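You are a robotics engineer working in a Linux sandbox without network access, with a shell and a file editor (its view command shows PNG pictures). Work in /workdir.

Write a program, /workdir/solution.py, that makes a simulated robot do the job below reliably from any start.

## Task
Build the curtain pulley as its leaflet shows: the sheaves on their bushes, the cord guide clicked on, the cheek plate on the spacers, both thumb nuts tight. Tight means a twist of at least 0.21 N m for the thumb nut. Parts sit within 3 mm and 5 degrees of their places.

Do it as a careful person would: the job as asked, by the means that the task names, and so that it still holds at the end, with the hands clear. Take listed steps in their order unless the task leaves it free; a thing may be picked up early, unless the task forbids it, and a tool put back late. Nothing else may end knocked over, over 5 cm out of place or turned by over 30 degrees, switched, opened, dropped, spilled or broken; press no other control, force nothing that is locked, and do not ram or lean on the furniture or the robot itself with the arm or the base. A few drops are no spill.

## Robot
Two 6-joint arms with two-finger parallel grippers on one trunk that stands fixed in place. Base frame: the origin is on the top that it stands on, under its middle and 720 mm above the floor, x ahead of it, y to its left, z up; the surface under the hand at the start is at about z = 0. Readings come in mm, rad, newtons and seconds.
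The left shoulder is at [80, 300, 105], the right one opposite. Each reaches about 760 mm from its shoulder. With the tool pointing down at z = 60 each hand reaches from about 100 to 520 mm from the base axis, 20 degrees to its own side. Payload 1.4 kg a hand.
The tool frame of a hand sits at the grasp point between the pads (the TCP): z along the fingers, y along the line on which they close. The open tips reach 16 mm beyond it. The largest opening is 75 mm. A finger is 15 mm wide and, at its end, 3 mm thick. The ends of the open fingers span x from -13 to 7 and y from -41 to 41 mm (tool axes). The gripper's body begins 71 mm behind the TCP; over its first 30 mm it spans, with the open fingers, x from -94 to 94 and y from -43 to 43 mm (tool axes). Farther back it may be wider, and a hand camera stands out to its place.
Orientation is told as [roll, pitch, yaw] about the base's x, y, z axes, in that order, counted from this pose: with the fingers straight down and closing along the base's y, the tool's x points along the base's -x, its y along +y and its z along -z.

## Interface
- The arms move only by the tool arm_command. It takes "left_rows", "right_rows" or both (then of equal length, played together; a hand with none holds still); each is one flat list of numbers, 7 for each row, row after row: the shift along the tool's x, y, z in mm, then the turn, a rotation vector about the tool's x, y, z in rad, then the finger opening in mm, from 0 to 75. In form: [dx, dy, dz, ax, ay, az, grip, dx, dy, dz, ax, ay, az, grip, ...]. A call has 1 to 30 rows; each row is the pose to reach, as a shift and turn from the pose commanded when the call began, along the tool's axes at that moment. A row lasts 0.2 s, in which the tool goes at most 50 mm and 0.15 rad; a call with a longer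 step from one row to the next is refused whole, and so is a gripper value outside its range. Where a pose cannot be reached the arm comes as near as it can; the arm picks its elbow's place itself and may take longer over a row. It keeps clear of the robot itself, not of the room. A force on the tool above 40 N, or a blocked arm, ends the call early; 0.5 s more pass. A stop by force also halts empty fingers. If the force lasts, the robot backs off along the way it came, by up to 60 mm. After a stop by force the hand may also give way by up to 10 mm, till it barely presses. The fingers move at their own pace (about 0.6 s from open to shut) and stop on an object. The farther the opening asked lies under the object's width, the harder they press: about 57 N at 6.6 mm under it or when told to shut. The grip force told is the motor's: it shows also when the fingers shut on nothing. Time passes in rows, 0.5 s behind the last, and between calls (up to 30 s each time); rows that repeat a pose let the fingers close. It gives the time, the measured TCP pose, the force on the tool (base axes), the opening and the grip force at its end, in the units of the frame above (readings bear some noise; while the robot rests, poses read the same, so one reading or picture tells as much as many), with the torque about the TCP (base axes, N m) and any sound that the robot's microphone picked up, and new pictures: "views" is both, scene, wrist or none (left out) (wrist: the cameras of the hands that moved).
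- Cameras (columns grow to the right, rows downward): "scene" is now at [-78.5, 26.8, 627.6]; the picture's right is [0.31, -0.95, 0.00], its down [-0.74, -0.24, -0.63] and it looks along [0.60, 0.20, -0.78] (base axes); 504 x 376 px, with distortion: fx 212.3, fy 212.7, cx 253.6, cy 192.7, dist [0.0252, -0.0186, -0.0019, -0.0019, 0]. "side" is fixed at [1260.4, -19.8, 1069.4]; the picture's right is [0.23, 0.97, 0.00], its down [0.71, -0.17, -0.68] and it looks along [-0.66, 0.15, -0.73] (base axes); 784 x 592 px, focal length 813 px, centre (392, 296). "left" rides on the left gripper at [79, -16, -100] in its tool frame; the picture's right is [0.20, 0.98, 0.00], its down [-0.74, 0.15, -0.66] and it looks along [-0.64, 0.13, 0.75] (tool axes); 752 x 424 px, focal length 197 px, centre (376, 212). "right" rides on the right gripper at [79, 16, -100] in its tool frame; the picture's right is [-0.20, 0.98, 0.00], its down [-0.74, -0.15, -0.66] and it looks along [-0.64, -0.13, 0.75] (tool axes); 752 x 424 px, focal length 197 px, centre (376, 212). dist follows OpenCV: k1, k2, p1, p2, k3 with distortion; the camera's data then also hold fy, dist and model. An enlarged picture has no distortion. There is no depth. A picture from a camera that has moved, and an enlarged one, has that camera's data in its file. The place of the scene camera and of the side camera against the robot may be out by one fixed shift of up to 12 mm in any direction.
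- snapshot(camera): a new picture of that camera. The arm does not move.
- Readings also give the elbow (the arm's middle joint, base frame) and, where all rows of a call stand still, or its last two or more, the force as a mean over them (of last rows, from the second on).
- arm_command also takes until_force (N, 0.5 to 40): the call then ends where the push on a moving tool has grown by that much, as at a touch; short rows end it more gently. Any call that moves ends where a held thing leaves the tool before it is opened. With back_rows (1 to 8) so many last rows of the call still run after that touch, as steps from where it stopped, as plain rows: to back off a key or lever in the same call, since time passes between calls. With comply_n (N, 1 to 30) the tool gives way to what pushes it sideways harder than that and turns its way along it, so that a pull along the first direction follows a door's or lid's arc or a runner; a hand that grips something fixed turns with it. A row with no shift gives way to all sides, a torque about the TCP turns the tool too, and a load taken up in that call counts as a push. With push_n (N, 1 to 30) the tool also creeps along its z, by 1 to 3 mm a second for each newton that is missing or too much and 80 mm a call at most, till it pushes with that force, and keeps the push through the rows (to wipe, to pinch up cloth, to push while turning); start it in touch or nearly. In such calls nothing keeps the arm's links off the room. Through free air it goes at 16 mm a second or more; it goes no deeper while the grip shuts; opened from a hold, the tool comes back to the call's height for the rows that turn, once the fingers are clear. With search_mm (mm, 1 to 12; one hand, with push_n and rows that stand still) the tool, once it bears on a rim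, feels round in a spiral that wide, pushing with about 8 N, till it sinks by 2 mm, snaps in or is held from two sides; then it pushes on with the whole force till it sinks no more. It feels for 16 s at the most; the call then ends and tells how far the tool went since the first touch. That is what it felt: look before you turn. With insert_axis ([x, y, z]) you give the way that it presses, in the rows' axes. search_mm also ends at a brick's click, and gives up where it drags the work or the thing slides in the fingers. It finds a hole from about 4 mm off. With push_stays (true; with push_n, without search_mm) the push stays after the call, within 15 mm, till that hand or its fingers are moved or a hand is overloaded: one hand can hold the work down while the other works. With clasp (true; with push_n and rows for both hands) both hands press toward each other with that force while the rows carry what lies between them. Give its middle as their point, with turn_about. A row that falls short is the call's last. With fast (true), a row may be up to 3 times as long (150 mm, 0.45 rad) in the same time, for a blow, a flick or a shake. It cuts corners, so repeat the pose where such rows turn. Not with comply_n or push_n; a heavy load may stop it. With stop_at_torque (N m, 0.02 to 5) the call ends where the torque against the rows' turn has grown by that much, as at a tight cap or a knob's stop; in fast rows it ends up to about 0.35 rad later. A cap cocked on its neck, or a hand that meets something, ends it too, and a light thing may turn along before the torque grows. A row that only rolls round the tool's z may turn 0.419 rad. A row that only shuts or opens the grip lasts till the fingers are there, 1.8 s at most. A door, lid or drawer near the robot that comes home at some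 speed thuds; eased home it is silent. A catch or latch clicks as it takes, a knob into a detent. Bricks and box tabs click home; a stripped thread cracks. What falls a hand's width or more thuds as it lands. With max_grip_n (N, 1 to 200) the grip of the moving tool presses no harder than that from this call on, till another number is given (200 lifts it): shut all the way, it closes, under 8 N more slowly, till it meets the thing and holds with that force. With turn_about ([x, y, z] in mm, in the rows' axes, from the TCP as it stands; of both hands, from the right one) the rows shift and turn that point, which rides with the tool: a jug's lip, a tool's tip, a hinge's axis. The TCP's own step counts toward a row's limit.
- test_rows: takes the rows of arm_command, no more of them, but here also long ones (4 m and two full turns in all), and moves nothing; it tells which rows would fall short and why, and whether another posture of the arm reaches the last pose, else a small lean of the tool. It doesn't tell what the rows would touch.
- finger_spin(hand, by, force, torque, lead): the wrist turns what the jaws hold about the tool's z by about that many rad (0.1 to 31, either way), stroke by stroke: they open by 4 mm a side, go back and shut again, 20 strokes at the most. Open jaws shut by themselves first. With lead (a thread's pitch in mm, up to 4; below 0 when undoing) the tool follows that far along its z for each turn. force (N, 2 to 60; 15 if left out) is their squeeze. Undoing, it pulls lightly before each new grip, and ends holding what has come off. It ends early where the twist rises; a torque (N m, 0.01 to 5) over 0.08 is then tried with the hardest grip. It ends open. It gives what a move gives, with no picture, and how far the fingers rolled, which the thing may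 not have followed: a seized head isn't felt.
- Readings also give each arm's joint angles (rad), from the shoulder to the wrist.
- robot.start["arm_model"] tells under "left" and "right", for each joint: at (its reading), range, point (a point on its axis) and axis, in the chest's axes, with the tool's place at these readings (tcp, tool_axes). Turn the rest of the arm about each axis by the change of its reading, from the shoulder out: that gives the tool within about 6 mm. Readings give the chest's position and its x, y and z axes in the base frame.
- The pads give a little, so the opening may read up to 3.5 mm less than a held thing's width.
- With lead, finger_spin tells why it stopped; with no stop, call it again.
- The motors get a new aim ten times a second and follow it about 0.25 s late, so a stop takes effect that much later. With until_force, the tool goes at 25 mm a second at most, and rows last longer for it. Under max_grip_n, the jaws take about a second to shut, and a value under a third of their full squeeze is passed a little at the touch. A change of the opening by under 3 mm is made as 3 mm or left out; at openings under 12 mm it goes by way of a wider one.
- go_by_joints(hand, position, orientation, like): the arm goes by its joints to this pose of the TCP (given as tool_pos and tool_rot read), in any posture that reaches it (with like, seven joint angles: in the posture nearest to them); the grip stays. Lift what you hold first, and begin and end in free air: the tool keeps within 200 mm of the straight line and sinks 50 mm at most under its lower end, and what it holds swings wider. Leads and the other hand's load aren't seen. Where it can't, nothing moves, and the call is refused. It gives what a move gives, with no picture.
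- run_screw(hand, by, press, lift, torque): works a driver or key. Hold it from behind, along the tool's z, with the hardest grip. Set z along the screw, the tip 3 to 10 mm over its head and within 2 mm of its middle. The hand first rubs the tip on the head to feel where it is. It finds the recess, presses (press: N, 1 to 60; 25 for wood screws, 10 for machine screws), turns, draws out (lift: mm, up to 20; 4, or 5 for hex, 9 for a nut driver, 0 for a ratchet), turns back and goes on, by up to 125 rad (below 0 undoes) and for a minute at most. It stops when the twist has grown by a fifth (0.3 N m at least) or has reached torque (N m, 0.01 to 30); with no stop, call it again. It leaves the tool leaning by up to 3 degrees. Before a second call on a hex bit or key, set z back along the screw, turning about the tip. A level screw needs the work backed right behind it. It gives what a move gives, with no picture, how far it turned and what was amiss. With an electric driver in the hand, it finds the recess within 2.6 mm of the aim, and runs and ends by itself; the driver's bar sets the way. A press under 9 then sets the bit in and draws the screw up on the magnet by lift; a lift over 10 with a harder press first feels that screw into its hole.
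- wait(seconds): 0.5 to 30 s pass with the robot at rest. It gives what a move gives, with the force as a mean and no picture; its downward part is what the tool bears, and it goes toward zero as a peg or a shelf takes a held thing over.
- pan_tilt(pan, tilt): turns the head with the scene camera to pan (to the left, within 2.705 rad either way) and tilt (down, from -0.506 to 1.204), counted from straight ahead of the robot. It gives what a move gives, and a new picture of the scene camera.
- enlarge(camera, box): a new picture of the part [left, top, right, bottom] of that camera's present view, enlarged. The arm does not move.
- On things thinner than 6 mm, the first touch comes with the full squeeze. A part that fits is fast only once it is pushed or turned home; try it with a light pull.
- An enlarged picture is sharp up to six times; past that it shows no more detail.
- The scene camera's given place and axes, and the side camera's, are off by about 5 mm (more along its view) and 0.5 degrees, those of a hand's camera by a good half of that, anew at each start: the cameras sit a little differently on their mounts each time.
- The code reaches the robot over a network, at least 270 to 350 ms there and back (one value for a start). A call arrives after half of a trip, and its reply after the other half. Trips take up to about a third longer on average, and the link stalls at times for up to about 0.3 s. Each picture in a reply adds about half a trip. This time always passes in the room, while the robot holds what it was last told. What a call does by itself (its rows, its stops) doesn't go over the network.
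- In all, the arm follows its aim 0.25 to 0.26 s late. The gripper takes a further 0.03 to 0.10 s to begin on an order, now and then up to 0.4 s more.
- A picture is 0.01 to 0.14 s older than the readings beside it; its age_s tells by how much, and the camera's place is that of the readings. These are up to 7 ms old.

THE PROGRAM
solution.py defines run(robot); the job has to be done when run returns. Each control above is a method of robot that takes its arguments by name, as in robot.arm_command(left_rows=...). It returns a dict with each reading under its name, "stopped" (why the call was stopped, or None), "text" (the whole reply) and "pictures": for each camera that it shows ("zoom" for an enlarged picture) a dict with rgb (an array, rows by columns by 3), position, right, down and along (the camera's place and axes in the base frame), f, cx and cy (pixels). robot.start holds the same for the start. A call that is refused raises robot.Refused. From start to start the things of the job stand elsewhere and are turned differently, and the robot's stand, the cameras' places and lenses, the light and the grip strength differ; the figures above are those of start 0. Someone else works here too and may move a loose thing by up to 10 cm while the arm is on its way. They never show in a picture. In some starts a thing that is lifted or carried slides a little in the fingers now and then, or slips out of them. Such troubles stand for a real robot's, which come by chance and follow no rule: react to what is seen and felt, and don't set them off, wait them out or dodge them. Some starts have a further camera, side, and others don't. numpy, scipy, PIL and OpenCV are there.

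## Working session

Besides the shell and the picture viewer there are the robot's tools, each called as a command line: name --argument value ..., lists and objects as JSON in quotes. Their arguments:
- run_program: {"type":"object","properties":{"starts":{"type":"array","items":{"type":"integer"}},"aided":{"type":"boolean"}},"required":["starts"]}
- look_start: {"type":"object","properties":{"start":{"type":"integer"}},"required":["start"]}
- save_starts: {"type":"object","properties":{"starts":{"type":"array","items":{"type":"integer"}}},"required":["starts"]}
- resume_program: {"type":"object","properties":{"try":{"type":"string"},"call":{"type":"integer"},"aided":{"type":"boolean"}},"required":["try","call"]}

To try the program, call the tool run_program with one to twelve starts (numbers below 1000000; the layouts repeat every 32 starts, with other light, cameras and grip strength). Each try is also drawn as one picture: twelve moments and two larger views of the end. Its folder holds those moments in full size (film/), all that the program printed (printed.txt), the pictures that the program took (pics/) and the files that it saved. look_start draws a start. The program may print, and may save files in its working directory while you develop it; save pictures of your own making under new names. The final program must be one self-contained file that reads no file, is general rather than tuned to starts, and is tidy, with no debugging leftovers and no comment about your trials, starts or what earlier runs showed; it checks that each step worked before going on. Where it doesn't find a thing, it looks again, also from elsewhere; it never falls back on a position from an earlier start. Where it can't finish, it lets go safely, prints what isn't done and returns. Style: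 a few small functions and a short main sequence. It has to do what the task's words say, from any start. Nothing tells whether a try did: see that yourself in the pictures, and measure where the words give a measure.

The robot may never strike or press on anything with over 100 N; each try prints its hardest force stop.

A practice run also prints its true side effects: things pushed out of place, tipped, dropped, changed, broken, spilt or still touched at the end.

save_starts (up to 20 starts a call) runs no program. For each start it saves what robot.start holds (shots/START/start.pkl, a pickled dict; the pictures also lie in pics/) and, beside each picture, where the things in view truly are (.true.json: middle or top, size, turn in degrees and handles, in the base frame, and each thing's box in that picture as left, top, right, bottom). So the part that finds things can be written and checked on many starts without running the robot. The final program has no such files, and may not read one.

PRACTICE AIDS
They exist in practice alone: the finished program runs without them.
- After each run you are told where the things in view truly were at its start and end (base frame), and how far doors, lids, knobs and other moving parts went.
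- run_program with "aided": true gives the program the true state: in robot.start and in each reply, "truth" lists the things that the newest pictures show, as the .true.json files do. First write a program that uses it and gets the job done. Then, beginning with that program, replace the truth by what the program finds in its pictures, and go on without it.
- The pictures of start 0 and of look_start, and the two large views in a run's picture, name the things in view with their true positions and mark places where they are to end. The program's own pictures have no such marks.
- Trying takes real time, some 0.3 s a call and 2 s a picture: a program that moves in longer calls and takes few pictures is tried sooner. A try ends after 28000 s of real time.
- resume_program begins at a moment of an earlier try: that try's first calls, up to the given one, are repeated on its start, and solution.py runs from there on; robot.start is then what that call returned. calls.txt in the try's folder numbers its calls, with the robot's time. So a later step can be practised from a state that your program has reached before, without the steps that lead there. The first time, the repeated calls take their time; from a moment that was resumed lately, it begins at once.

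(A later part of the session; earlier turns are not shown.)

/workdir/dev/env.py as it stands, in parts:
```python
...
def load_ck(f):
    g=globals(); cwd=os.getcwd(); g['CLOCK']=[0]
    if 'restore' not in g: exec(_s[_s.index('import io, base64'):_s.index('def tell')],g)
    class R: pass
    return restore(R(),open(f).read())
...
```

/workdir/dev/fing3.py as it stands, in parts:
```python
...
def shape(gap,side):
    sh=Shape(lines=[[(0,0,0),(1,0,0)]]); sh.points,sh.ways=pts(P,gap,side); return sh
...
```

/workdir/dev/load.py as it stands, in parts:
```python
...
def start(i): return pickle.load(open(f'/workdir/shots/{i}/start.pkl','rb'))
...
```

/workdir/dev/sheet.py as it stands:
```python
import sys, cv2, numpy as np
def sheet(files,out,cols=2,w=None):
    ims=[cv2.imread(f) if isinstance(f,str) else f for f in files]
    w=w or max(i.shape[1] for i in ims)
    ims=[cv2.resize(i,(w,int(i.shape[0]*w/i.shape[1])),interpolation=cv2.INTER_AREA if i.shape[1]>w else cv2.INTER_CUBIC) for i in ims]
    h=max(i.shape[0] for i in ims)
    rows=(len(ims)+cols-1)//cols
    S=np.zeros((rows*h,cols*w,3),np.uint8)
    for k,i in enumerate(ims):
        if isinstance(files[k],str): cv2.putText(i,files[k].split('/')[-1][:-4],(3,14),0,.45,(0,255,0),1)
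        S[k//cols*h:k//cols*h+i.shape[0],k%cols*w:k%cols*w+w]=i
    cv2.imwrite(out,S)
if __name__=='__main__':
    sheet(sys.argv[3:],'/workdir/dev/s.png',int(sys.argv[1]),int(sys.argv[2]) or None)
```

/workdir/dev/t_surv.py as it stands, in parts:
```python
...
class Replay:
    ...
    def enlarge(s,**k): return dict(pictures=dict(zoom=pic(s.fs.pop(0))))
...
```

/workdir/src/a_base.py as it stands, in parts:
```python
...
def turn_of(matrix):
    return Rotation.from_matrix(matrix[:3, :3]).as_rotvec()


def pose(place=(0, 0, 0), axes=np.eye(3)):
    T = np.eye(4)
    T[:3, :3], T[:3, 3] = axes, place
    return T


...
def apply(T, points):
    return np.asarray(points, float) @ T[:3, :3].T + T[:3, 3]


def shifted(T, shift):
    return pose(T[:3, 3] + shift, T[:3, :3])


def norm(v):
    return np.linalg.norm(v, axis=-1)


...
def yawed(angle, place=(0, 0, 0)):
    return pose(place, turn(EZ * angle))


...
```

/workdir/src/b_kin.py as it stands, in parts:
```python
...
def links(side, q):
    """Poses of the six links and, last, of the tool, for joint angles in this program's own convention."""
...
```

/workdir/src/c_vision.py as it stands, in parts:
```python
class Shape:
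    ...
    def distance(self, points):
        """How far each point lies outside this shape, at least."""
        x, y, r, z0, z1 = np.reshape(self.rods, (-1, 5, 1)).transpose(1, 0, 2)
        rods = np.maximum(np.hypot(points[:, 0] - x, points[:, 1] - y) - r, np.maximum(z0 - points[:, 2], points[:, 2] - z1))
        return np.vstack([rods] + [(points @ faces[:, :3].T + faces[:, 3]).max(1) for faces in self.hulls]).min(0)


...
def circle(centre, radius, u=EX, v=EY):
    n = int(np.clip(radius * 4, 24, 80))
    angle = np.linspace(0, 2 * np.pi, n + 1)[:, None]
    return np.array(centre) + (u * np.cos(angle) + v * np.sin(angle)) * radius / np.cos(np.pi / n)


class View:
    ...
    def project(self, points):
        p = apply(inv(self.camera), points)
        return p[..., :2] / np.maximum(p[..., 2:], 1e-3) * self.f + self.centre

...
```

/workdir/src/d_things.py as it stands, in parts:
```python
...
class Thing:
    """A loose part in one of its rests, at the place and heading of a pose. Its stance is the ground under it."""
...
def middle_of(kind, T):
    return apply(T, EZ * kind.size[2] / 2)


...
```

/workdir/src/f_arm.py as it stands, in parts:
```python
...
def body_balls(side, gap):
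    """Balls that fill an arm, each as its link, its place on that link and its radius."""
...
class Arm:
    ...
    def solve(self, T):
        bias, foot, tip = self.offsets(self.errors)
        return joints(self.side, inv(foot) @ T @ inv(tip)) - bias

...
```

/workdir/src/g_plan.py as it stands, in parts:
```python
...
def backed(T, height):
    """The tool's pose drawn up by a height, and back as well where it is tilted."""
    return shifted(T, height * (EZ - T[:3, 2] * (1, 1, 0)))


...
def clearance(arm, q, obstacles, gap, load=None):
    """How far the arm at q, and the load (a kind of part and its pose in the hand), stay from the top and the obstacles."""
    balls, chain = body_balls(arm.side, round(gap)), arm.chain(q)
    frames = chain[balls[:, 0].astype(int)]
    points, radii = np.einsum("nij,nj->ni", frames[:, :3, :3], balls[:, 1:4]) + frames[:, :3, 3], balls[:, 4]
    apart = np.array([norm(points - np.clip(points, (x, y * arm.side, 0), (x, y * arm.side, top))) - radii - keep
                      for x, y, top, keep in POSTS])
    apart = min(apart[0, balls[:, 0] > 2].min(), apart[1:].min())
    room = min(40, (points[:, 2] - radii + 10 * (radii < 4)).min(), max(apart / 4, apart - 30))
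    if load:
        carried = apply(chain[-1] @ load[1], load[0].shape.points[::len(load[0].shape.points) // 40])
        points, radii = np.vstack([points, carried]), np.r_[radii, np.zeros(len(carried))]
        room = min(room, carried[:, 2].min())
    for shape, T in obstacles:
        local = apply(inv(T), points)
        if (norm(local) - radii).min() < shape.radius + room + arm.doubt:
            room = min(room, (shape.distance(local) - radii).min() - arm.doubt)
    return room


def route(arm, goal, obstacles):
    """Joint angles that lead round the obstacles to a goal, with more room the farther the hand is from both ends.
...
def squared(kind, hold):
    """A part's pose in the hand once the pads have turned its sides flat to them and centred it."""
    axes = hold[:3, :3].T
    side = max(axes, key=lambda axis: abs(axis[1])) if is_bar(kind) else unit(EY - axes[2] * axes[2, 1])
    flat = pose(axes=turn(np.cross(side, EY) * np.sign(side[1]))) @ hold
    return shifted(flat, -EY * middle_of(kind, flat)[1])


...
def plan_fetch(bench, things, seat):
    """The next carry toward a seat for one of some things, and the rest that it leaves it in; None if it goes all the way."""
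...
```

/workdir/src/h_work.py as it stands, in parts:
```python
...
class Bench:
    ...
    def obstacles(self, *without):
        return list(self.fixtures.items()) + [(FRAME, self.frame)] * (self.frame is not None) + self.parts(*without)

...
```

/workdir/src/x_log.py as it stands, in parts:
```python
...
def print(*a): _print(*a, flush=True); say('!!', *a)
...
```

View /workdir/dev/s.png

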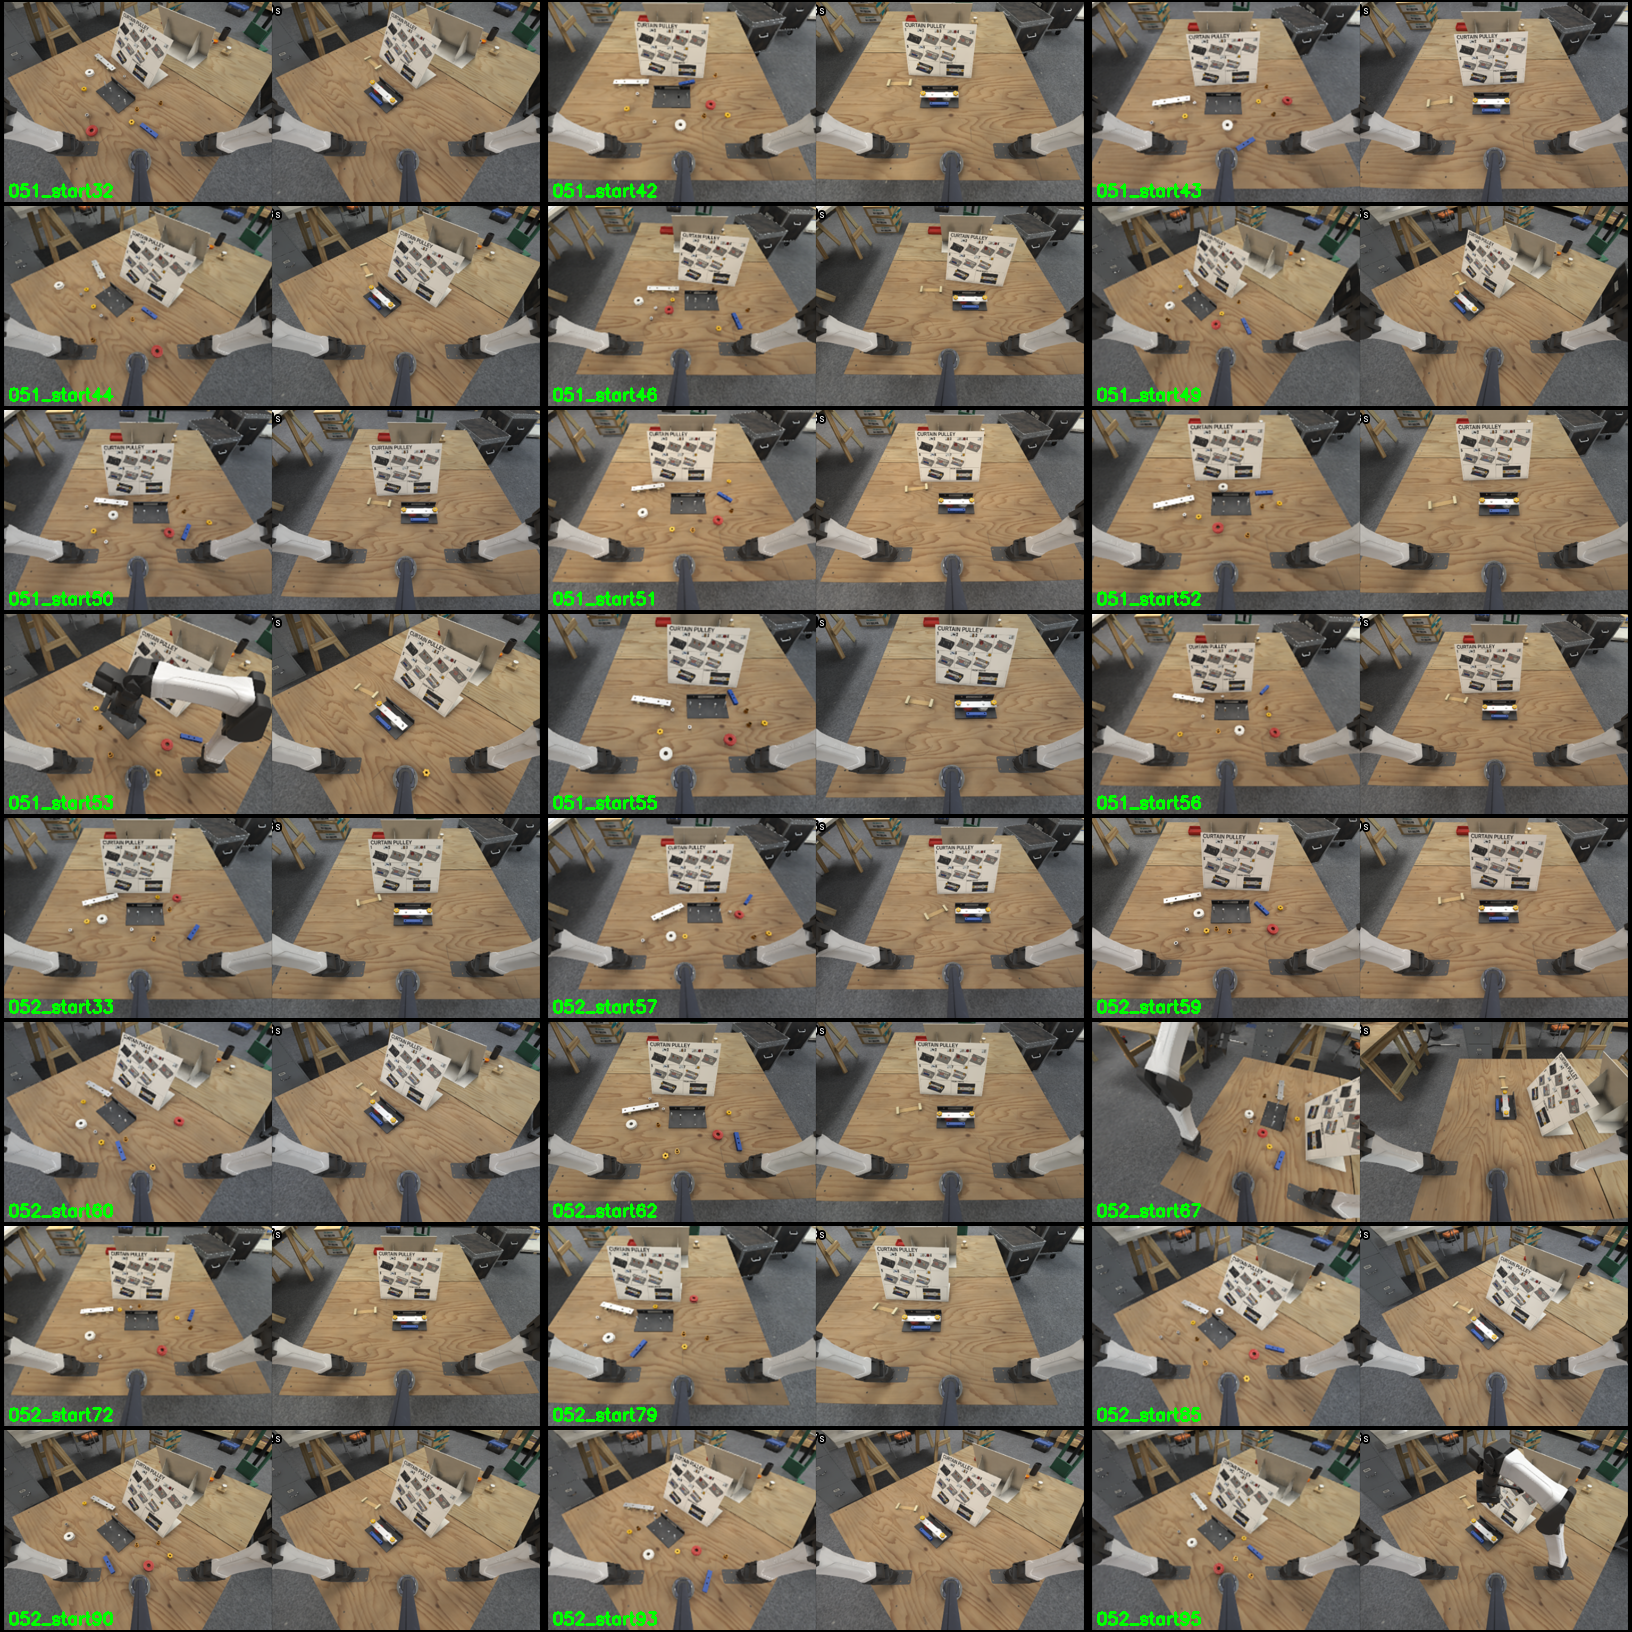

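```bash
cd /workdir/dev; cat > t_hook.py <<'E'
from env import *
b=load_ck('/workdir/runs/066_start265/ck_329_spacer.txt')
L=yawed(np.radians(-138.6),(609.49,-61.79,0))@pose((0,-96.5,0)); b.fixtures[LEAFLET]=b.fixtures[BEHIND]=L; b.made_way=True
th=[t for t in b.loose if t.kind is SPACER]; print([t.middle for t in th])
b.loose=[Thing(SPACER,SPACER.rests[0],pose((734,152,0))) if t is th[0] else t for t in b.loose]; th=[t for t in b.loose if t.kind is SPACER]
c,rest=plan_fetch(b,th,STEPS[5]); arm=c.arm; print(arm.name,c.cost,c.start[:3,3],c.end[:3,3])
def pts(q,gap):
    balls,chain=body_balls(arm.side,round(gap)),arm.chain(q); fr=chain[balls[:,0].astype(int)]
    return np.einsum("nij,nj->ni",fr[:,:3,:3],balls[:,1:4])+fr[:,:3,3],balls
def rep(q,gap,tag):
    p,balls=pts(q,gap); loc=apply(inv(L),p); d=LEAFLET.distance(loc)-balls[:,4]; k=d.argmin()
    print(tag,'q',q.round(2),'tool',arm.chain(q)[-1][:3,3].round(0),'leaf %.1f'%d[k],balls[k],'at',loc[k].round(0),'all %.1f'%clearance(arm,q,b.obstacles(th[0]),gap))
rep(arm.solve(c.start),36,'pick'); rep(arm.solve(backed(c.start,HOVER)),36,'hover')
T=shifted(c.start,np.array([738.1,153.8,24.9])-c.start[:3,3]); rep(arm.solve(T),36,'realpick')
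R=shifted(T,np.array([707.1,161.8,57.6])-T[:3,3]); q0=arm.solve(R); rep(q0,0,'realback')
arm.angles=lambda:q0; arm.gap=0; arm.load=(SPACER,squared(SPACER,c.hold))
for q in route(arm,arm.solve(backed(c.end,HOVER)),b.obstacles(th[0])): rep(q,16,'  ')
pickle.dump((c.start,c.end,c.hold),open('hook.pkl','wb'))
E
time python3 t_hook.py
```

```text
[array([744.624, 151.691,  12.   ])]
left 38.664640901682496 [726.994 153.296  21.431] [264.367 -15.612  24.625]
pick q [-0.13  1.18  0.86  0.05  0.18 -0.62] tool [727. 153.  21.] leaf 0.7 [  6.     2.11 -21.49  -8.     3.49] at [-214.   19.   37.] all 0.7
hover q [-0.12  0.97  1.14 -0.01  0.2  -0.61] tool [697. 165.  56.] leaf 20.5 [  6.      3.925 -19.675  13.7     1.675] at [-208.    7.   61.] all 20.5
realpick q [-0.13  1.26  0.7   0.14  0.18 -0.61] tool [738. 154.  25.] leaf 5.2 [  6.      1.062 -22.538 -16.      4.538] at [-220.   20.   45.] all 5.2
realback q [-0.12  1.01  1.04  0.04  0.19 -0.61] tool [707. 162.  58.] leaf 17.1 [ 6.     3.925 -1.675 13.7    1.675] at [-223.    6.   50.] all 17.1
   q [-0.12  0.97  0.96  0.07  0.19 -0.61] tool [717. 160. 120.] leaf 38.1 [ 6.     3.925 -9.675 13.7    1.675] at [-225.   18.  119.] all 38.1
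   q [-0.12  0.92  0.87  0.11  0.19 -0.61] tool [720. 159. 184.] leaf 65.8 [ 6.     3.925 -9.675 13.7    1.675] at [-226.   21.  184.] all 40.0
   q [-0.12  0.87  0.79  0.15  0.19 -0.61] tool [716. 158. 248.] leaf 98.3 [ 6.     3.925 -9.675 13.7    1.675] at [-223.   19.  249.] all 40.0
   q [-0.12  0.82  0.7   0.18  0.19 -0.61] tool [706. 159. 311.] leaf 135.0 [ 6.     3.925 -9.675 13.7    1.675] at [-215.   12.  313.] all 40.0
   q [-0.12  0.77  0.62  0.22  0.19 -0.61] tool [688. 160. 373.] leaf 175.6 [ 6.     3.925 -9.675 13.7    1.675] at [-203.   -1.  376.] all 40.0
   q [-0.15  0.73  0.71  0.22  0.2  -0.58] tool [678. 139. 358.] leaf 160.3 [ 6.     3.925 -9.675 13.7    1.675] at [-181.    8.  361.] all 40.0
   q [-0.19  0.69  0.79  0.22  0.21 -0.54] tool [666. 119. 343.] leaf 146.5 [ 6.     3.925 -9.675 13.7    1.675] at [-158.   15.  344.] all 40.0
   q [-0.22  0.65  0.88  0.22  0.22 -0.51] tool [652.  99. 327.] leaf 134.4 [ 6.     3.925 -9.675 13.7    1.675] at [-134.   20.  328.] all 40.0
   q [-0.25  0.61  0.97  0.22  0.23 -0.48] tool [636.  81. 312.] leaf 124.1 [ 6.     3.925 -9.675 13.7    1.675] at [-109.   23.  311.] all 40.0
   q [-0.29  0.57  1.06  0.22  0.23 -0.44] tool [618.  64. 295.] leaf 115.5 [ 6.     3.925 -9.675 13.7    1.675] at [-84.  24. 294.] all 40.0
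   q [-0.32  0.52  1.15  0.22  0.24 -0.41] tool [599.  49. 279.] leaf 108.7 [ 6.     3.925 -9.675 13.7    1.675] at [-58.  22. 277.] all 40.0
   q [-0.35  0.48  1.23  0.22  0.25 -0.38] tool [578.  35. 262.] leaf 103.8 [ 6.     3.925 -9.675 13.7    1.675] at [-33.  19. 260.] all 40.0
   q [-0.39  0.44  1.32  0.22  0.26 -0.34] tool [556.  22. 245.] leaf 100.7 [ 6.     3.925 -9.675 13.7    1.675] at [ -7.  13. 242.] all 40.0
   q [-0.42  0.4   1.41  0.22  0.27 -0.31] tool [532.  11. 228.] leaf 99.6 [ 6.     3.925 -9.675 13.7    1.675] at [ 19.   5. 225.] all 40.0
   q [-0.45  0.36  1.5   0.22  0.28 -0.27] tool [508.   2. 211.] leaf 100.2 [ 6.     3.925  9.675 13.7    1.675] at [ 27.  -9. 199.] all 40.0
   q [-0.49  0.31  1.58  0.22  0.29 -0.24] tool [482.  -5. 194.] leaf 102.4 [ 6.     3.925  9.675 13.7    1.675] at [ 51. -21. 182.] all 40.0
   q [-0.52  0.27  1.67  0.22  0.29 -0.21] tool [455. -10. 177.] leaf 106.3 [ 6.    -7.028  9.675 13.7    1.675] at [ 71. -30. 173.] all 40.0
   q [-0.55  0.23  1.76  0.22  0.3  -0.17] tool [428. -14. 160.] leaf 111.4 [ 6.    -7.028  9.675 13.7    1.675] at [ 94. -45. 156.] all 40.0
   q [-0.59  0.19  1.85  0.22  0.31 -0.14] tool [400. -15. 143.] leaf 118.2 [ 6.    -7.028  9.675 13.7    1.675] at [117. -62. 138.] all 40.0
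   q [-0.62  0.15  1.94  0.22  0.32 -0.11] tool [372. -14. 126.] leaf 107.6 [ 6.     3.925  9.675 13.7    1.675] at [141. -88. 112.] all 40.0
   q [-0.65  0.1   2.02  0.22  0.33 -0.07] tool [343. -12. 109.] leaf 105.3 [ 6.    -7.028  9.675 13.7    1.675] at [ 159. -102.  103.] all 40.0
   q [-0.69  0.06  2.11  0.22  0.34 -0.04] tool [315.  -7.  93.] leaf 127.7 [ 6.    -7.028  9.675 13.7    1.675] at [ 178. -124.   86.] all 34.9
   q [-0.72  0.02  2.2   0.22  0.35 -0.01] tool [286.   0.  76.] leaf 151.5 [ 6.    -7.028  9.675 13.7    1.675] at [ 196. -148.   69.] all 34.2
   q [-0.75 -0.02  2.29  0.22  0.35  0.03] tool [258.   9.  60.] leaf 163.3 [  6. -89.  39. -72.   6.] at [ 150. -164.  157.] all 31.6
real	0m8.437s
user	0m8.107s
sys	0m0.156s
```

```bash
cd /workdir/dev; cat > t_hook2.py <<'E'
from env import *
b=load_ck('/workdir/runs/066_start265/ck_329_spacer.txt'); arm=b.arms[1]
L=yawed(np.radians(-138.6),(609.49,-61.79,0))@pose((0,-96.5,0))
start,end,hold=pickle.load(open('hook.pkl','rb')); T=backed(end,HOVER); held=squared(SPACER,hold)
lens=arm.lens; lens.camera=T@arm.mount
place=middle_of(SPACER,T@held); radius=18*.4+18
reach=radius*lens.f/norm(place-lens.camera[:3,3]); half=lens.size/2*np.clip(reach*2/lens.size[1],1/6,1); mid=np.clip(lens.project(place),half,lens.size-half)
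im=cv2.imread('/workdir/runs/066_start265/f175_spacer_52.jpg'); k=im.shape[1]/(2*half[0]); im=cv2.copyMakeBorder(im,200,200,300,300,0)
def line(a,b_,col):
    p=(lens.project(apply(L,np.linspace(a,b_,200)))-(mid-half))*k+(300,200)
    for u in p:
        if abs(u).max()<5000: cv2.circle(im,(int(u[0]),int(u[1])),1,col,-1)
line((210,0,0),(210,141,265),(0,0,255)); line((210,5,3),(210,193,3),(255,0,0)); line((210,193,3),(-210,193,3),(255,0,0)); line((140,193,0),(140,112,200),(0,255,255)); line((140,5,3),(140,193,3),(0,255,255)); line((210,0,0),(-210,0,0),(0,0,255))
cv2.imwrite('s.png',im)
E
python3 t_hook2.py; cat ../solution.py
```

```text
import cv2
def run(robot):
    print(robot.start['text'][:1500])
    for cam in ('scene', 'right', 'side'):
        try: cv2.imwrite('n_%s.png' % cam, robot.snapshot(camera=cam)['pictures'][cam]['rgb'][:, :, ::-1])
        except Exception as e: print(cam, e)
    cv2.imwrite('n_scene2.png', robot.pan_tilt(pan=-0.5, tilt=0.9)['pictures']['scene']['rgb'][:, :, ::-1])
```

View /workdir/dev/s.png

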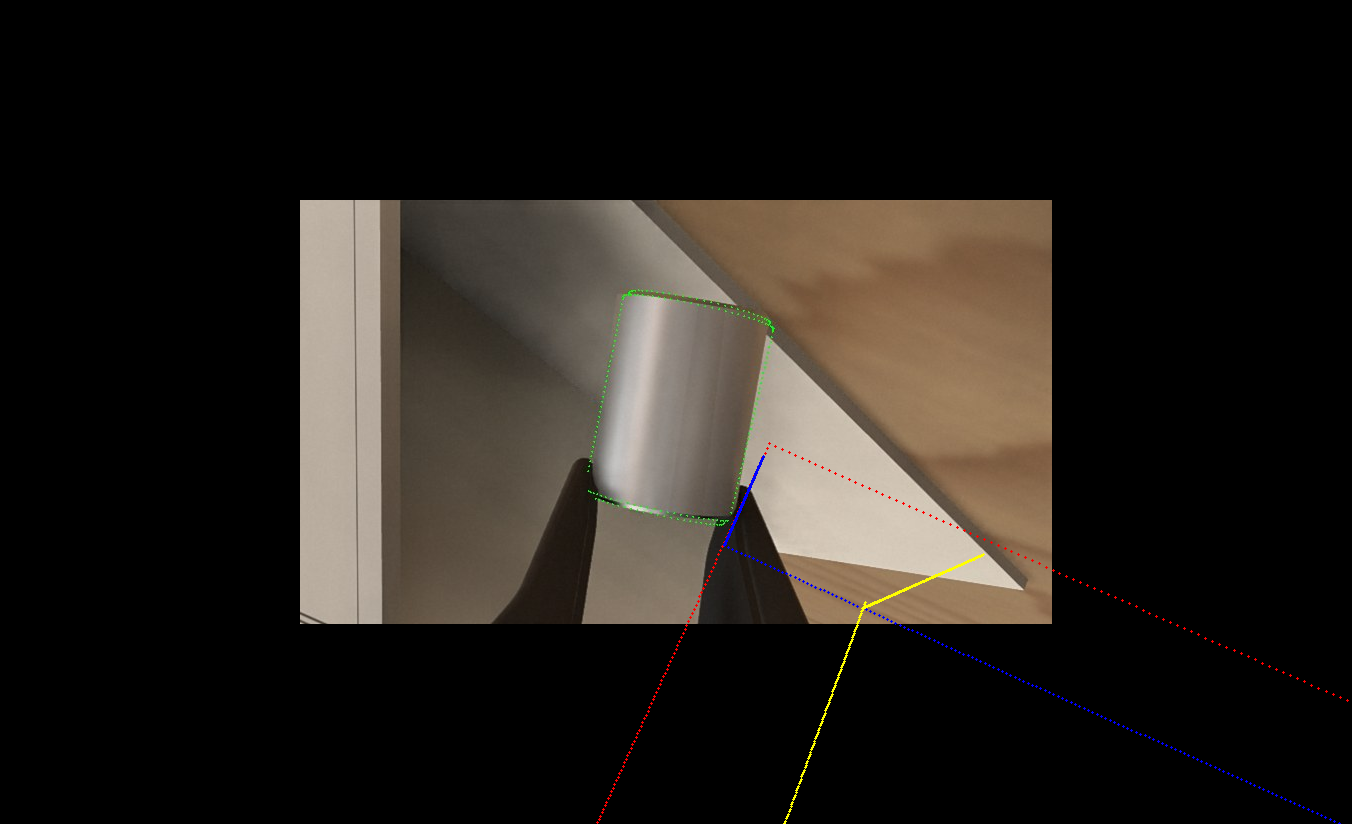

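resume_program --try "066_start265" --call 398

```text
start 265: the program ran to its end; ended at 745 s after 4 calls; force stops 0; side effects: none; picture: runs/068_start265/film.png
truly, at the start (base frame, mm): bronze bush middle [293.0, -10.0, 12.0], turned -24.0 degrees; red sheave wheel middle [95.0, 62.0, 9.0], turned 63.0 degrees; spacer sleeve middle [438.0, 406.0, 12.0], turned -173.0 degrees; bronze bush middle [203.0, 278.0, 12.0], turned 45.0 degrees; white sheave wheel middle [306.0, 368.0, 9.0], turned -144.0 degrees; spacer sleeve middle [744.0, 159.0, 12.0], turned -18.0 degrees; cheek plate middle [612.0, 303.0, 19.0], turned -113.0 degrees; thumb nut middle [470.0, 81.0, 9.0], turned -149.0 degrees; thumb nut middle [111.0, 180.0, 9.0], turned 122.0 degrees; cord guide middle [246.0, 195.0, 9.0], turned -147.0 degrees; pulley frame middle [374.0, 149.0, 29.0], turned -135.0 degrees; batten rest middle [612.0, 303.0, 8.0], turned -113.0 degrees; curtain pulley leaflet middle [597.0, -42.0, 133.0], turned -134.0 degrees; pinspot leaflet middle [832.0, -309.0, 133.0], turned 45.0 degrees
truly, at the end (base frame, mm): bronze bush middle [404.0, 178.0, 20.0], turned 25.0 degrees; red sheave wheel middle [405.0, 178.0, 20.0], turned -11.0 degrees; spacer sleeve middle [440.0, 214.0, 20.0], turned -163.0 degrees; bronze bush middle [346.0, 119.0, 20.0], turned -28.0 degrees; white sheave wheel middle [346.0, 119.0, 21.0], turned -176.0 degrees; spacer sleeve middle [251.0, -14.0, 12.0], turned -68.0 degrees; cheek plate middle [612.0, 303.0, 19.0], turned -113.0 degrees; thumb nut middle [462.0, 83.0, 9.0], turned -172.0 degrees; thumb nut middle [111.0, 180.0, 9.0], turned 122.0 degrees; cord guide middle [246.0, 195.0, 9.0], turned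 -147.0 degrees
clock: 740.9
left_tool_pos: [-50.6, 636.0, 350.7]
left_tool_rot: [-0.009, -0.745, 1.899]
left_contact_force: [0.8, 1.5, 1.7]
left_ft_torque: [-0.03, 0.04, 0.01]
left_finger_gap: 26.3
left_gripper_force: 0.2
left_joint angles: [-1.892, 0.145, 0.0, 0.81, 1.442, 1.567, 0.005]
left_elbow: [41.9, 354.9, 365.9]
right_tool_pos: [-56.2, -636.6, 346.9]
right_tool_rot: [0.002, -0.737, -1.902]
right_contact_force: [0.5, 0.7, -0.3]
right_ft_torque: [0.01, 0.0, -0.02]
right_finger_gap: 35.9
right_gripper_force: 0.1
right_joint angles: [-1.904, 0.148, 0.0, 0.82, 1.435, 1.567, -0.002]
right_elbow: [40.9, -356.2, 366.1]
left joints allow a turn about the tool's z of: [2.094, -2.094]
chest position: [0.0, -0.1, 104.9]
chest axes: [[1.0, 0.0, 0.0], [0.0, 1.0, 0.0], [0.0, 0.0, 1.0]]
head pan, tilt: [-0.002, 1.0]
```

View /workdir/runs/068_start265/film.png

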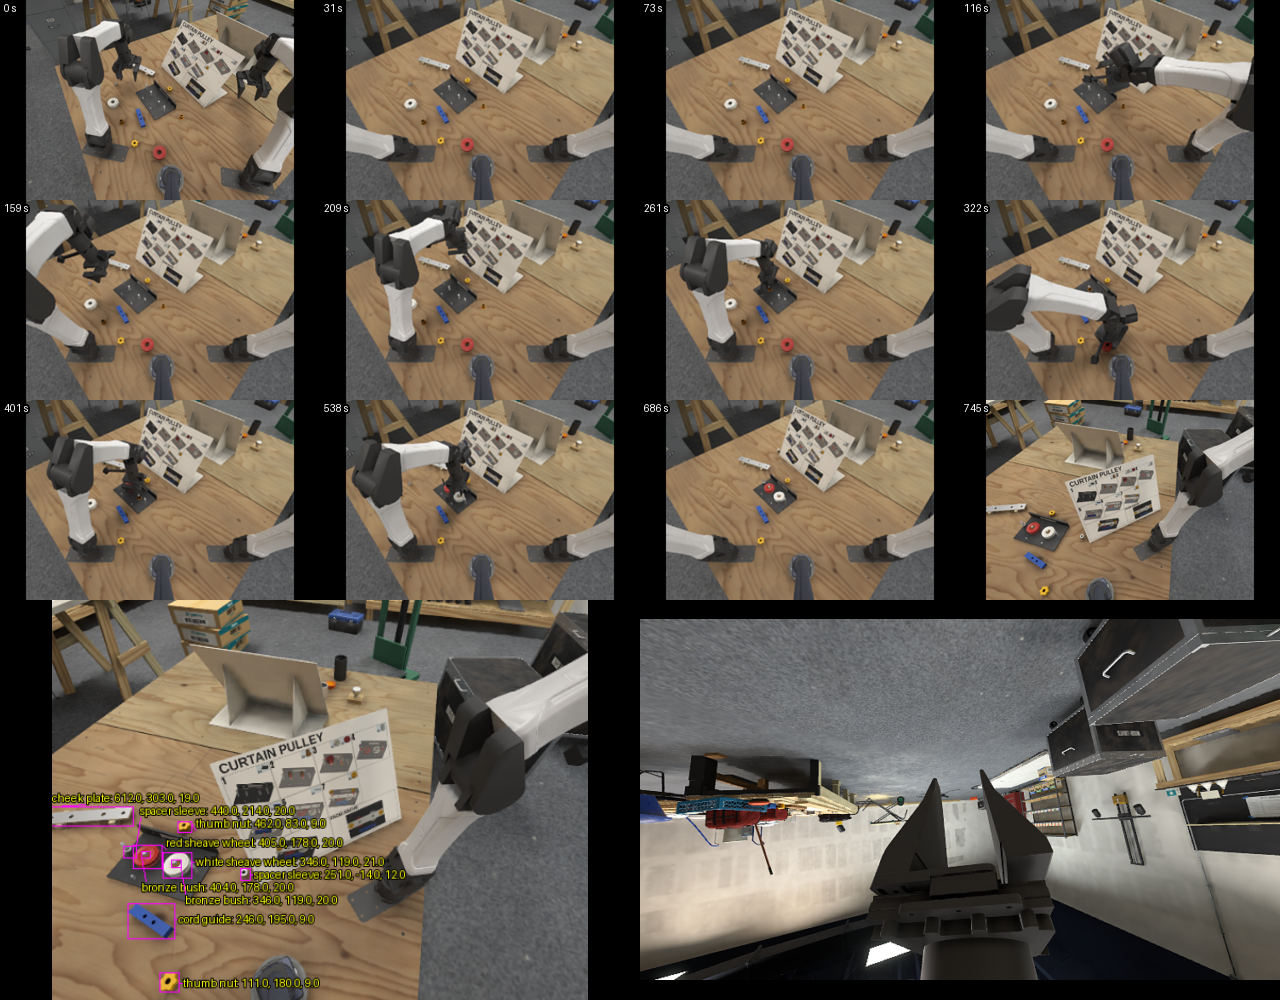

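```bash
cd /workdir; ls runs/068_start265 runs/068_start265/film
```

```text
runs/068_start265:
calls.txt
film
film.png
n_right.png
n_scene.png
n_scene2.png
n_side.png
pics
printed.txt
solution.py

runs/068_start265/film:
00_0s.png
01_31s.png
02_73s.png
03_116s.png
04_159s.png
05_209s.png
06_261s.png
07_322s.png
08_401s.png
09_538s.png
10_686s.png
11_745s.png
```

```bash
cd /workdir/dev; cat >> t_hook.py <<'E'
goal=arm.solve(backed(c.end,HOVER)); up=np.array([0,.4,.7,-.3,0,0])
for a,g in ((0,0),(.15,0),(0,.15),(.3,0),(0,.3),(.6,0)):
    P=[q0,q0-up*a,goal-up*g,goal]; Q=[q for u,v in zip(P,P[1:]) if abs(u-v).max()>0 for q in np.linspace(u,v,int(np.abs(v-u).max()/.09)+2)[1:]]
    T=[links(1,q)[-1] for q in [q0]+Q]; rows=sum(int(max(norm(B[:3,3]-A[:3,3])/45,norm(turn_of(inv(A)@B))/.135))+1 for A,B in zip(T,T[1:]))
    print(a,g,'rows',rows,'leaf',[int(clearance(arm,q,[(LEAFLET,L)],0,arm.load)) for q in Q][:12],'all',min(int(clearance(arm,q,b.obstacles(th[0]),0,arm.load)) for q in Q))
E
python3 t_hook.py | tail -6; grep -m1 found ../runs/066_start265/trace.txt | sed 's/found.*frame/frame/'
cat > ../solution.py <<'E'
import cv2, numpy as np
def run(robot):
    print(robot.start['text'][:400])
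    for cam, P, r in (('scene', (680, 130, 60), 130), ('side', (680, 130, 60), 130)):
        p = robot.snapshot(camera=cam)['pictures'][cam]; d = np.array(P) - p['position']; z = d @ p['along']
        u, v, h = p['cx'] + p['f'] * (d @ p['right']) / z, p['cy'] + p['f'] * (d @ p['down']) / z, max(p['f'] * r / z, 32)
        cv2.imwrite('n_%s.png' % cam, robot.enlarge(camera=cam, box=[int(a) for a in (u - h * 1.33, max(v - h, 0), u + h * 1.33, max(v - h, 0) + 2 * h)])['pictures']['zoom']['rgb'][:, :, ::-1])
    cv2.imwrite('n_left.png', robot.snapshot(camera='left')['pictures']['left']['rgb'][:, :, ::-1])
E
```

```text
0 0 rows 14 leaf [5, 5, 8, 14, 22, 32, 40, 40, 40, 40, 40, 40] all 5
0.15 0 rows 18 leaf [20, 35, 30, 27, 26, 28, 31, 36, 40, 40, 40, 40] all 20
0 0.15 rows 15 leaf [6, 9, 14, 22, 33, 40, 40, 40, 40, 40, 40, 40] all 6
0.3 0 rows 23 leaf [25, 40, 40, 40, 40, 40, 40, 40, 40, 40, 40, 40] all 25
0 0.3 rows 16 leaf [8, 12, 19, 29, 40, 40, 40, 40, 40, 40, 40, 40] all 8
0.6 0 rows 29 leaf [29, 40, 40, 40, 40, 40, 40, 40, 40, 40, 40, 40] all 29
  48.0 frame [371.68 144.98] leaflet [591.14 -45.02] -134.1 MISSING ['spacer']
```

resume_program --try "066_start265" --call 385

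```text
start 265: the program ran to its end; ended at 717 s after 5 calls; force stops 0; side effects: cp spacer2 is still touched; picture: runs/069_start265/film.png
truly, at the start (base frame, mm): bronze bush middle [293.0, -10.0, 12.0], turned -24.0 degrees; red sheave wheel middle [95.0, 62.0, 9.0], turned 63.0 degrees; spacer sleeve middle [438.0, 406.0, 12.0], turned -173.0 degrees; bronze bush middle [203.0, 278.0, 12.0], turned 45.0 degrees; white sheave wheel middle [306.0, 368.0, 9.0], turned -144.0 degrees; spacer sleeve middle [744.0, 159.0, 12.0], turned -18.0 degrees; cheek plate middle [612.0, 303.0, 19.0], turned -113.0 degrees; thumb nut middle [470.0, 81.0, 9.0], turned -149.0 degrees; thumb nut middle [111.0, 180.0, 9.0], turned 122.0 degrees; cord guide middle [246.0, 195.0, 9.0], turned -147.0 degrees; pulley frame middle [374.0, 149.0, 29.0], turned -135.0 degrees; batten rest middle [612.0, 303.0, 8.0], turned -113.0 degrees; curtain pulley leaflet middle [597.0, -42.0, 133.0], turned -134.0 degrees; pinspot leaflet middle [832.0, -309.0, 133.0], turned 45.0 degrees
truly, at the end (base frame, mm): bronze bush middle [404.0, 178.0, 20.0], turned 25.0 degrees; red sheave wheel middle [405.0, 178.0, 20.0], turned -11.0 degrees; spacer sleeve middle [440.0, 214.0, 20.0], turned -163.0 degrees; bronze bush middle [346.0, 119.0, 20.0], turned -28.0 degrees; white sheave wheel middle [346.0, 119.0, 21.0], turned -176.0 degrees; spacer sleeve middle [709.0, 154.0, 34.0], turned -17.0 degrees; cheek plate middle [612.0, 303.0, 19.0], turned -113.0 degrees; thumb nut middle [470.0, 81.0, 9.0], turned -149.0 degrees; thumb nut middle [111.0, 180.0, 9.0], turned 122.0 degrees; cord guide middle [246.0, 195.0, 9.0], turned -147.0 degrees; batten rest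 middle [612.0, 303.0, 8.0], turned -113.0 degrees; curtain pulley leaflet middle [603.0, -60.0, 133.0], turned -135.0 degrees; pulley frame middle [374.0, 149.0, 29.0], turned -135.0 degrees
clock: 713.8
left_tool_pos: [720.8, 163.1, 36.2]
left_tool_rot: [-0.875, -0.723, 0.728]
left_contact_force: [-1.6, 0.5, -1.2]
left_ft_torque: [0.0, -0.02, 0.02]
left_finger_gap: 16.3
left_gripper_force: 59.4
left_joint angles: [0.12, 1.009, 0.0, 1.059, 0.016, 1.381, 0.611]
left_elbow: [301.9, 270.9, 245.9]
right_tool_pos: [-56.1, -636.3, 348.6]
right_tool_rot: [0.002, -0.74, -1.902]
right_contact_
```

```bash
cd /workdir; python3 dev/sheet.py 2 800 runs/069_start265/n_scene.png runs/069_start265/n_side.png runs/069_start265/n_left.png runs/066_start265/f174*
```

```text
(no output)
```

View /workdir/dev/s.png

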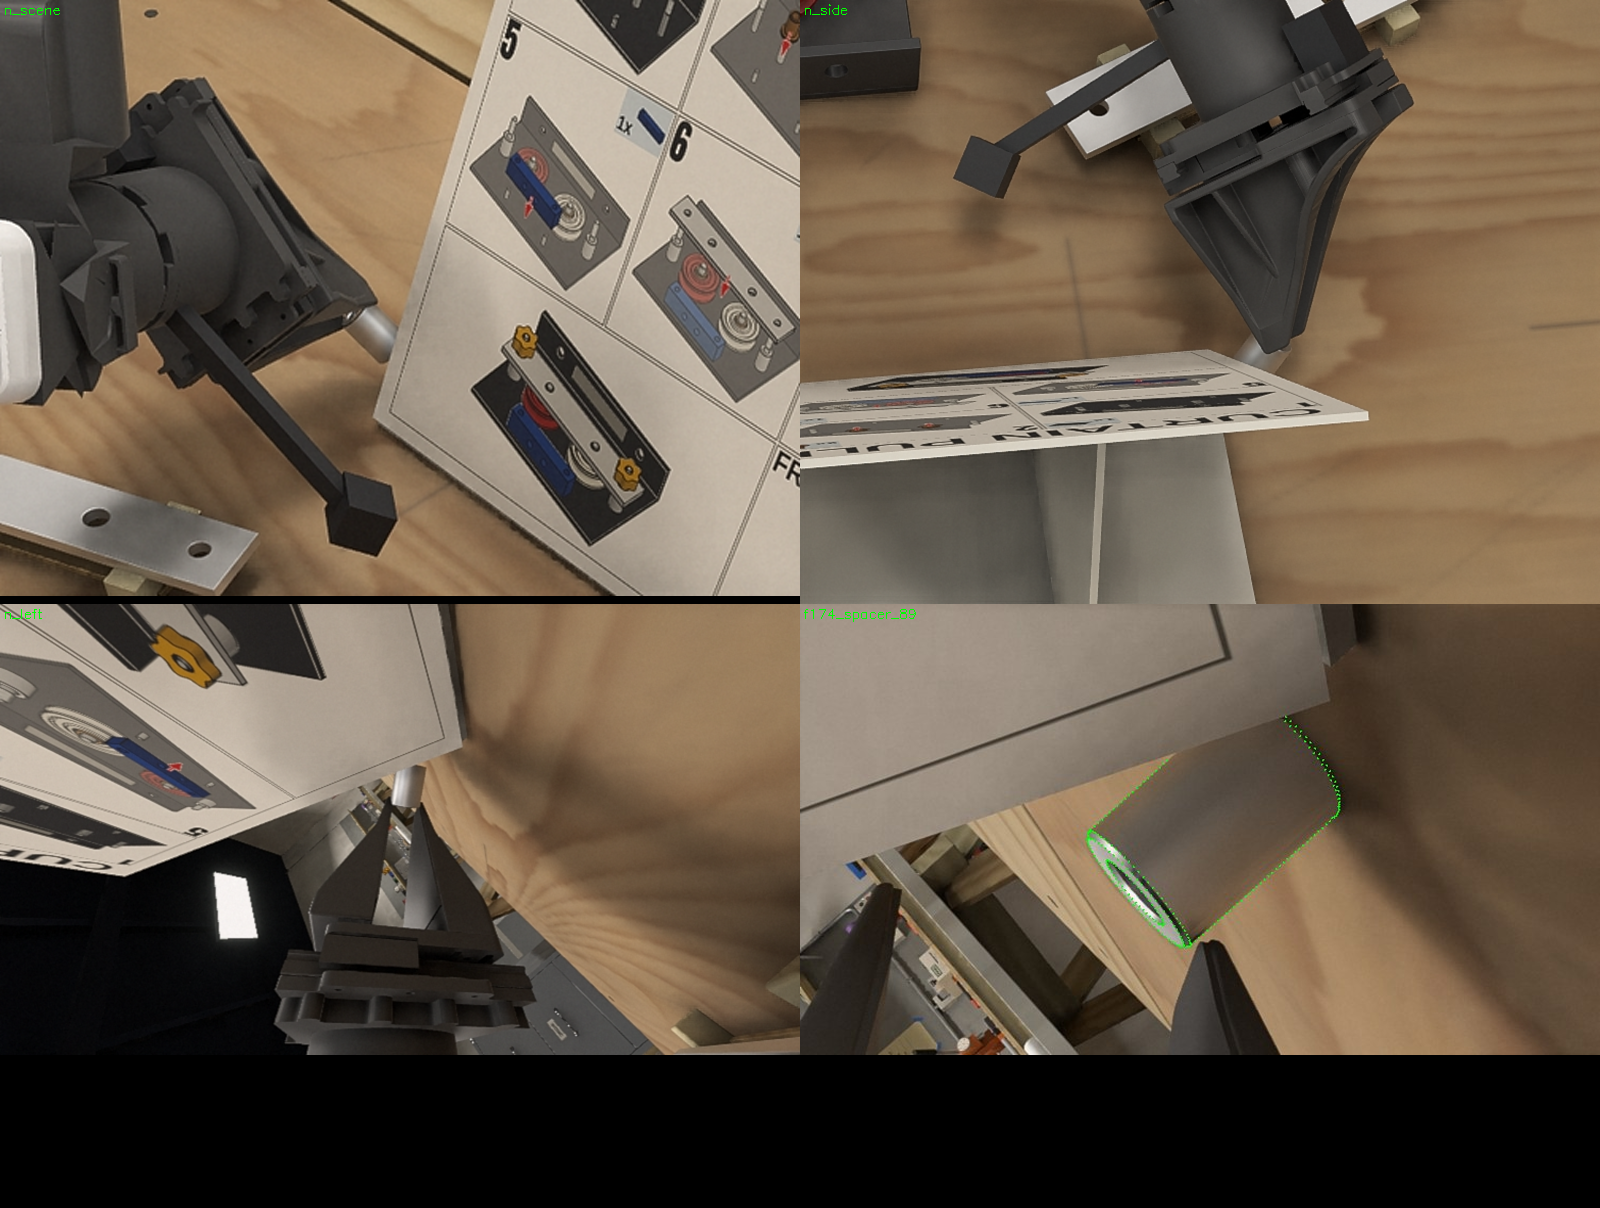

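```bash
cd /workdir; awk '/CHECKPOINT 669/,0' runs/066_start227/trace.txt | cut -c1-200 | head -30; python3 dev/sheet.py 2 752 runs/066_start227/f303* runs/066_start227/f307* runs/066_start163/f226* runs/066_start195/f262*
```

```text
1208.5 CHECKPOINT 669 cheek plate
1208.5 plan r 39 t44
1208.5 pick  
1216.4    fit cheek plate [302] 0.91 [ 0.83  0.02 -0.1   0.13  0.03 -0.  ]
1218.4    move [674.7 -62.   49.4] off [-1.4 -0.1  0. ] [ 0.  -0.7  0.3] F [-2.6 -0.8  1.3] gap 56.1
1218.4    fit cheek plate [303] 0.61 [-0.26  0.   -0.04  0.03  0.08  0.  ]
1218.4 found [('nut', 0, 232, -72, 9), ('nut', 0, 486, -196, 9)] frame [469.13 -57.85] leaflet [ 458.56 -381.39] 179.5 MISSING ['cheek plate']
1218.4 !! Trouble: the cheek plate is not where it was.
1228.1    move [649.3 -73.7  80.5] off [-2.3 -1.2 -3.6] [-0.4  1.3 -0.2] F [4.1 0.6 1.2] gap 66.0
1240.9 survey 
1258.9 found [('nut', 0, 232, -72, 9), ('nut', 0, 486, -196, 9), ('pla', 0, 716, -55, 19)] frame [469.04 -57.76] leaflet [ 458.57 -381.39] 179.5 MISSING []
1258.9   survey ->  cpu 16
1258.9 explore  
1258.9 plan r 43 t44
1258.9 pick  
1288.4    fit cheek plate [306] 0.93 [ 0.99  0.04 -0.09  0.11  0.02  0.  ]
1290.3    move [674.9 -61.2  50. ] off [-3.  -0.7  1.2] [ 0.4 -0.7 -0.2] F [-4.5 -1.2 -0.4] gap 56.1
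1290.3    fit cheek plate [307] 0.59 [-4.08  0.    0.4  -0.08 -0.09  0.01]
1290.3 found [('nut', 0, 232, -72, 9), ('nut', 0, 486, -196, 9)] frame [469.04 -57.76] leaflet [ 458.57 -381.39] 179.5 MISSING ['cheek plate']
1290.3 !! Trouble: the cheek plate is not where it was.
1298.9    move [648.4 -73.3  87.8] off [-2.2 -0.4 -8.5] [-0.7  1.9 -0. ] F [5.3 1.9 1.6] gap 66.0
1310.0 survey 
1327.8 found [('nut', 0, 232, -72, 9), ('nut', 0, 486, -196, 9)] frame [469.07 -57.77] leaflet [ 458.56 -381.39] 179.5 MISSING ['cheek plate']
1327.8   survey ->  cpu 14
1327.8 come_over  ('cheek plate', (0, 0, 32)) 10
1350.2    fit frame [310] 0.91 [ 0.08  0.88  1.2   0.18  0.21 -0.36]
1350.2    fit cheek plate [311] 0.39 [ 2.64  0.44  2.71 -0.02 -0.05 -0.05]
1350.2   seated NONE
1350.2 explore  
1359.7 found [('nut', 0, 232, -72, 9), ('nut', 0, 486, -196, 9)] frame [469.07 -57.77] leaflet [ 458.56 -381.39] 179.5 MISSING ['cheek plate']
```

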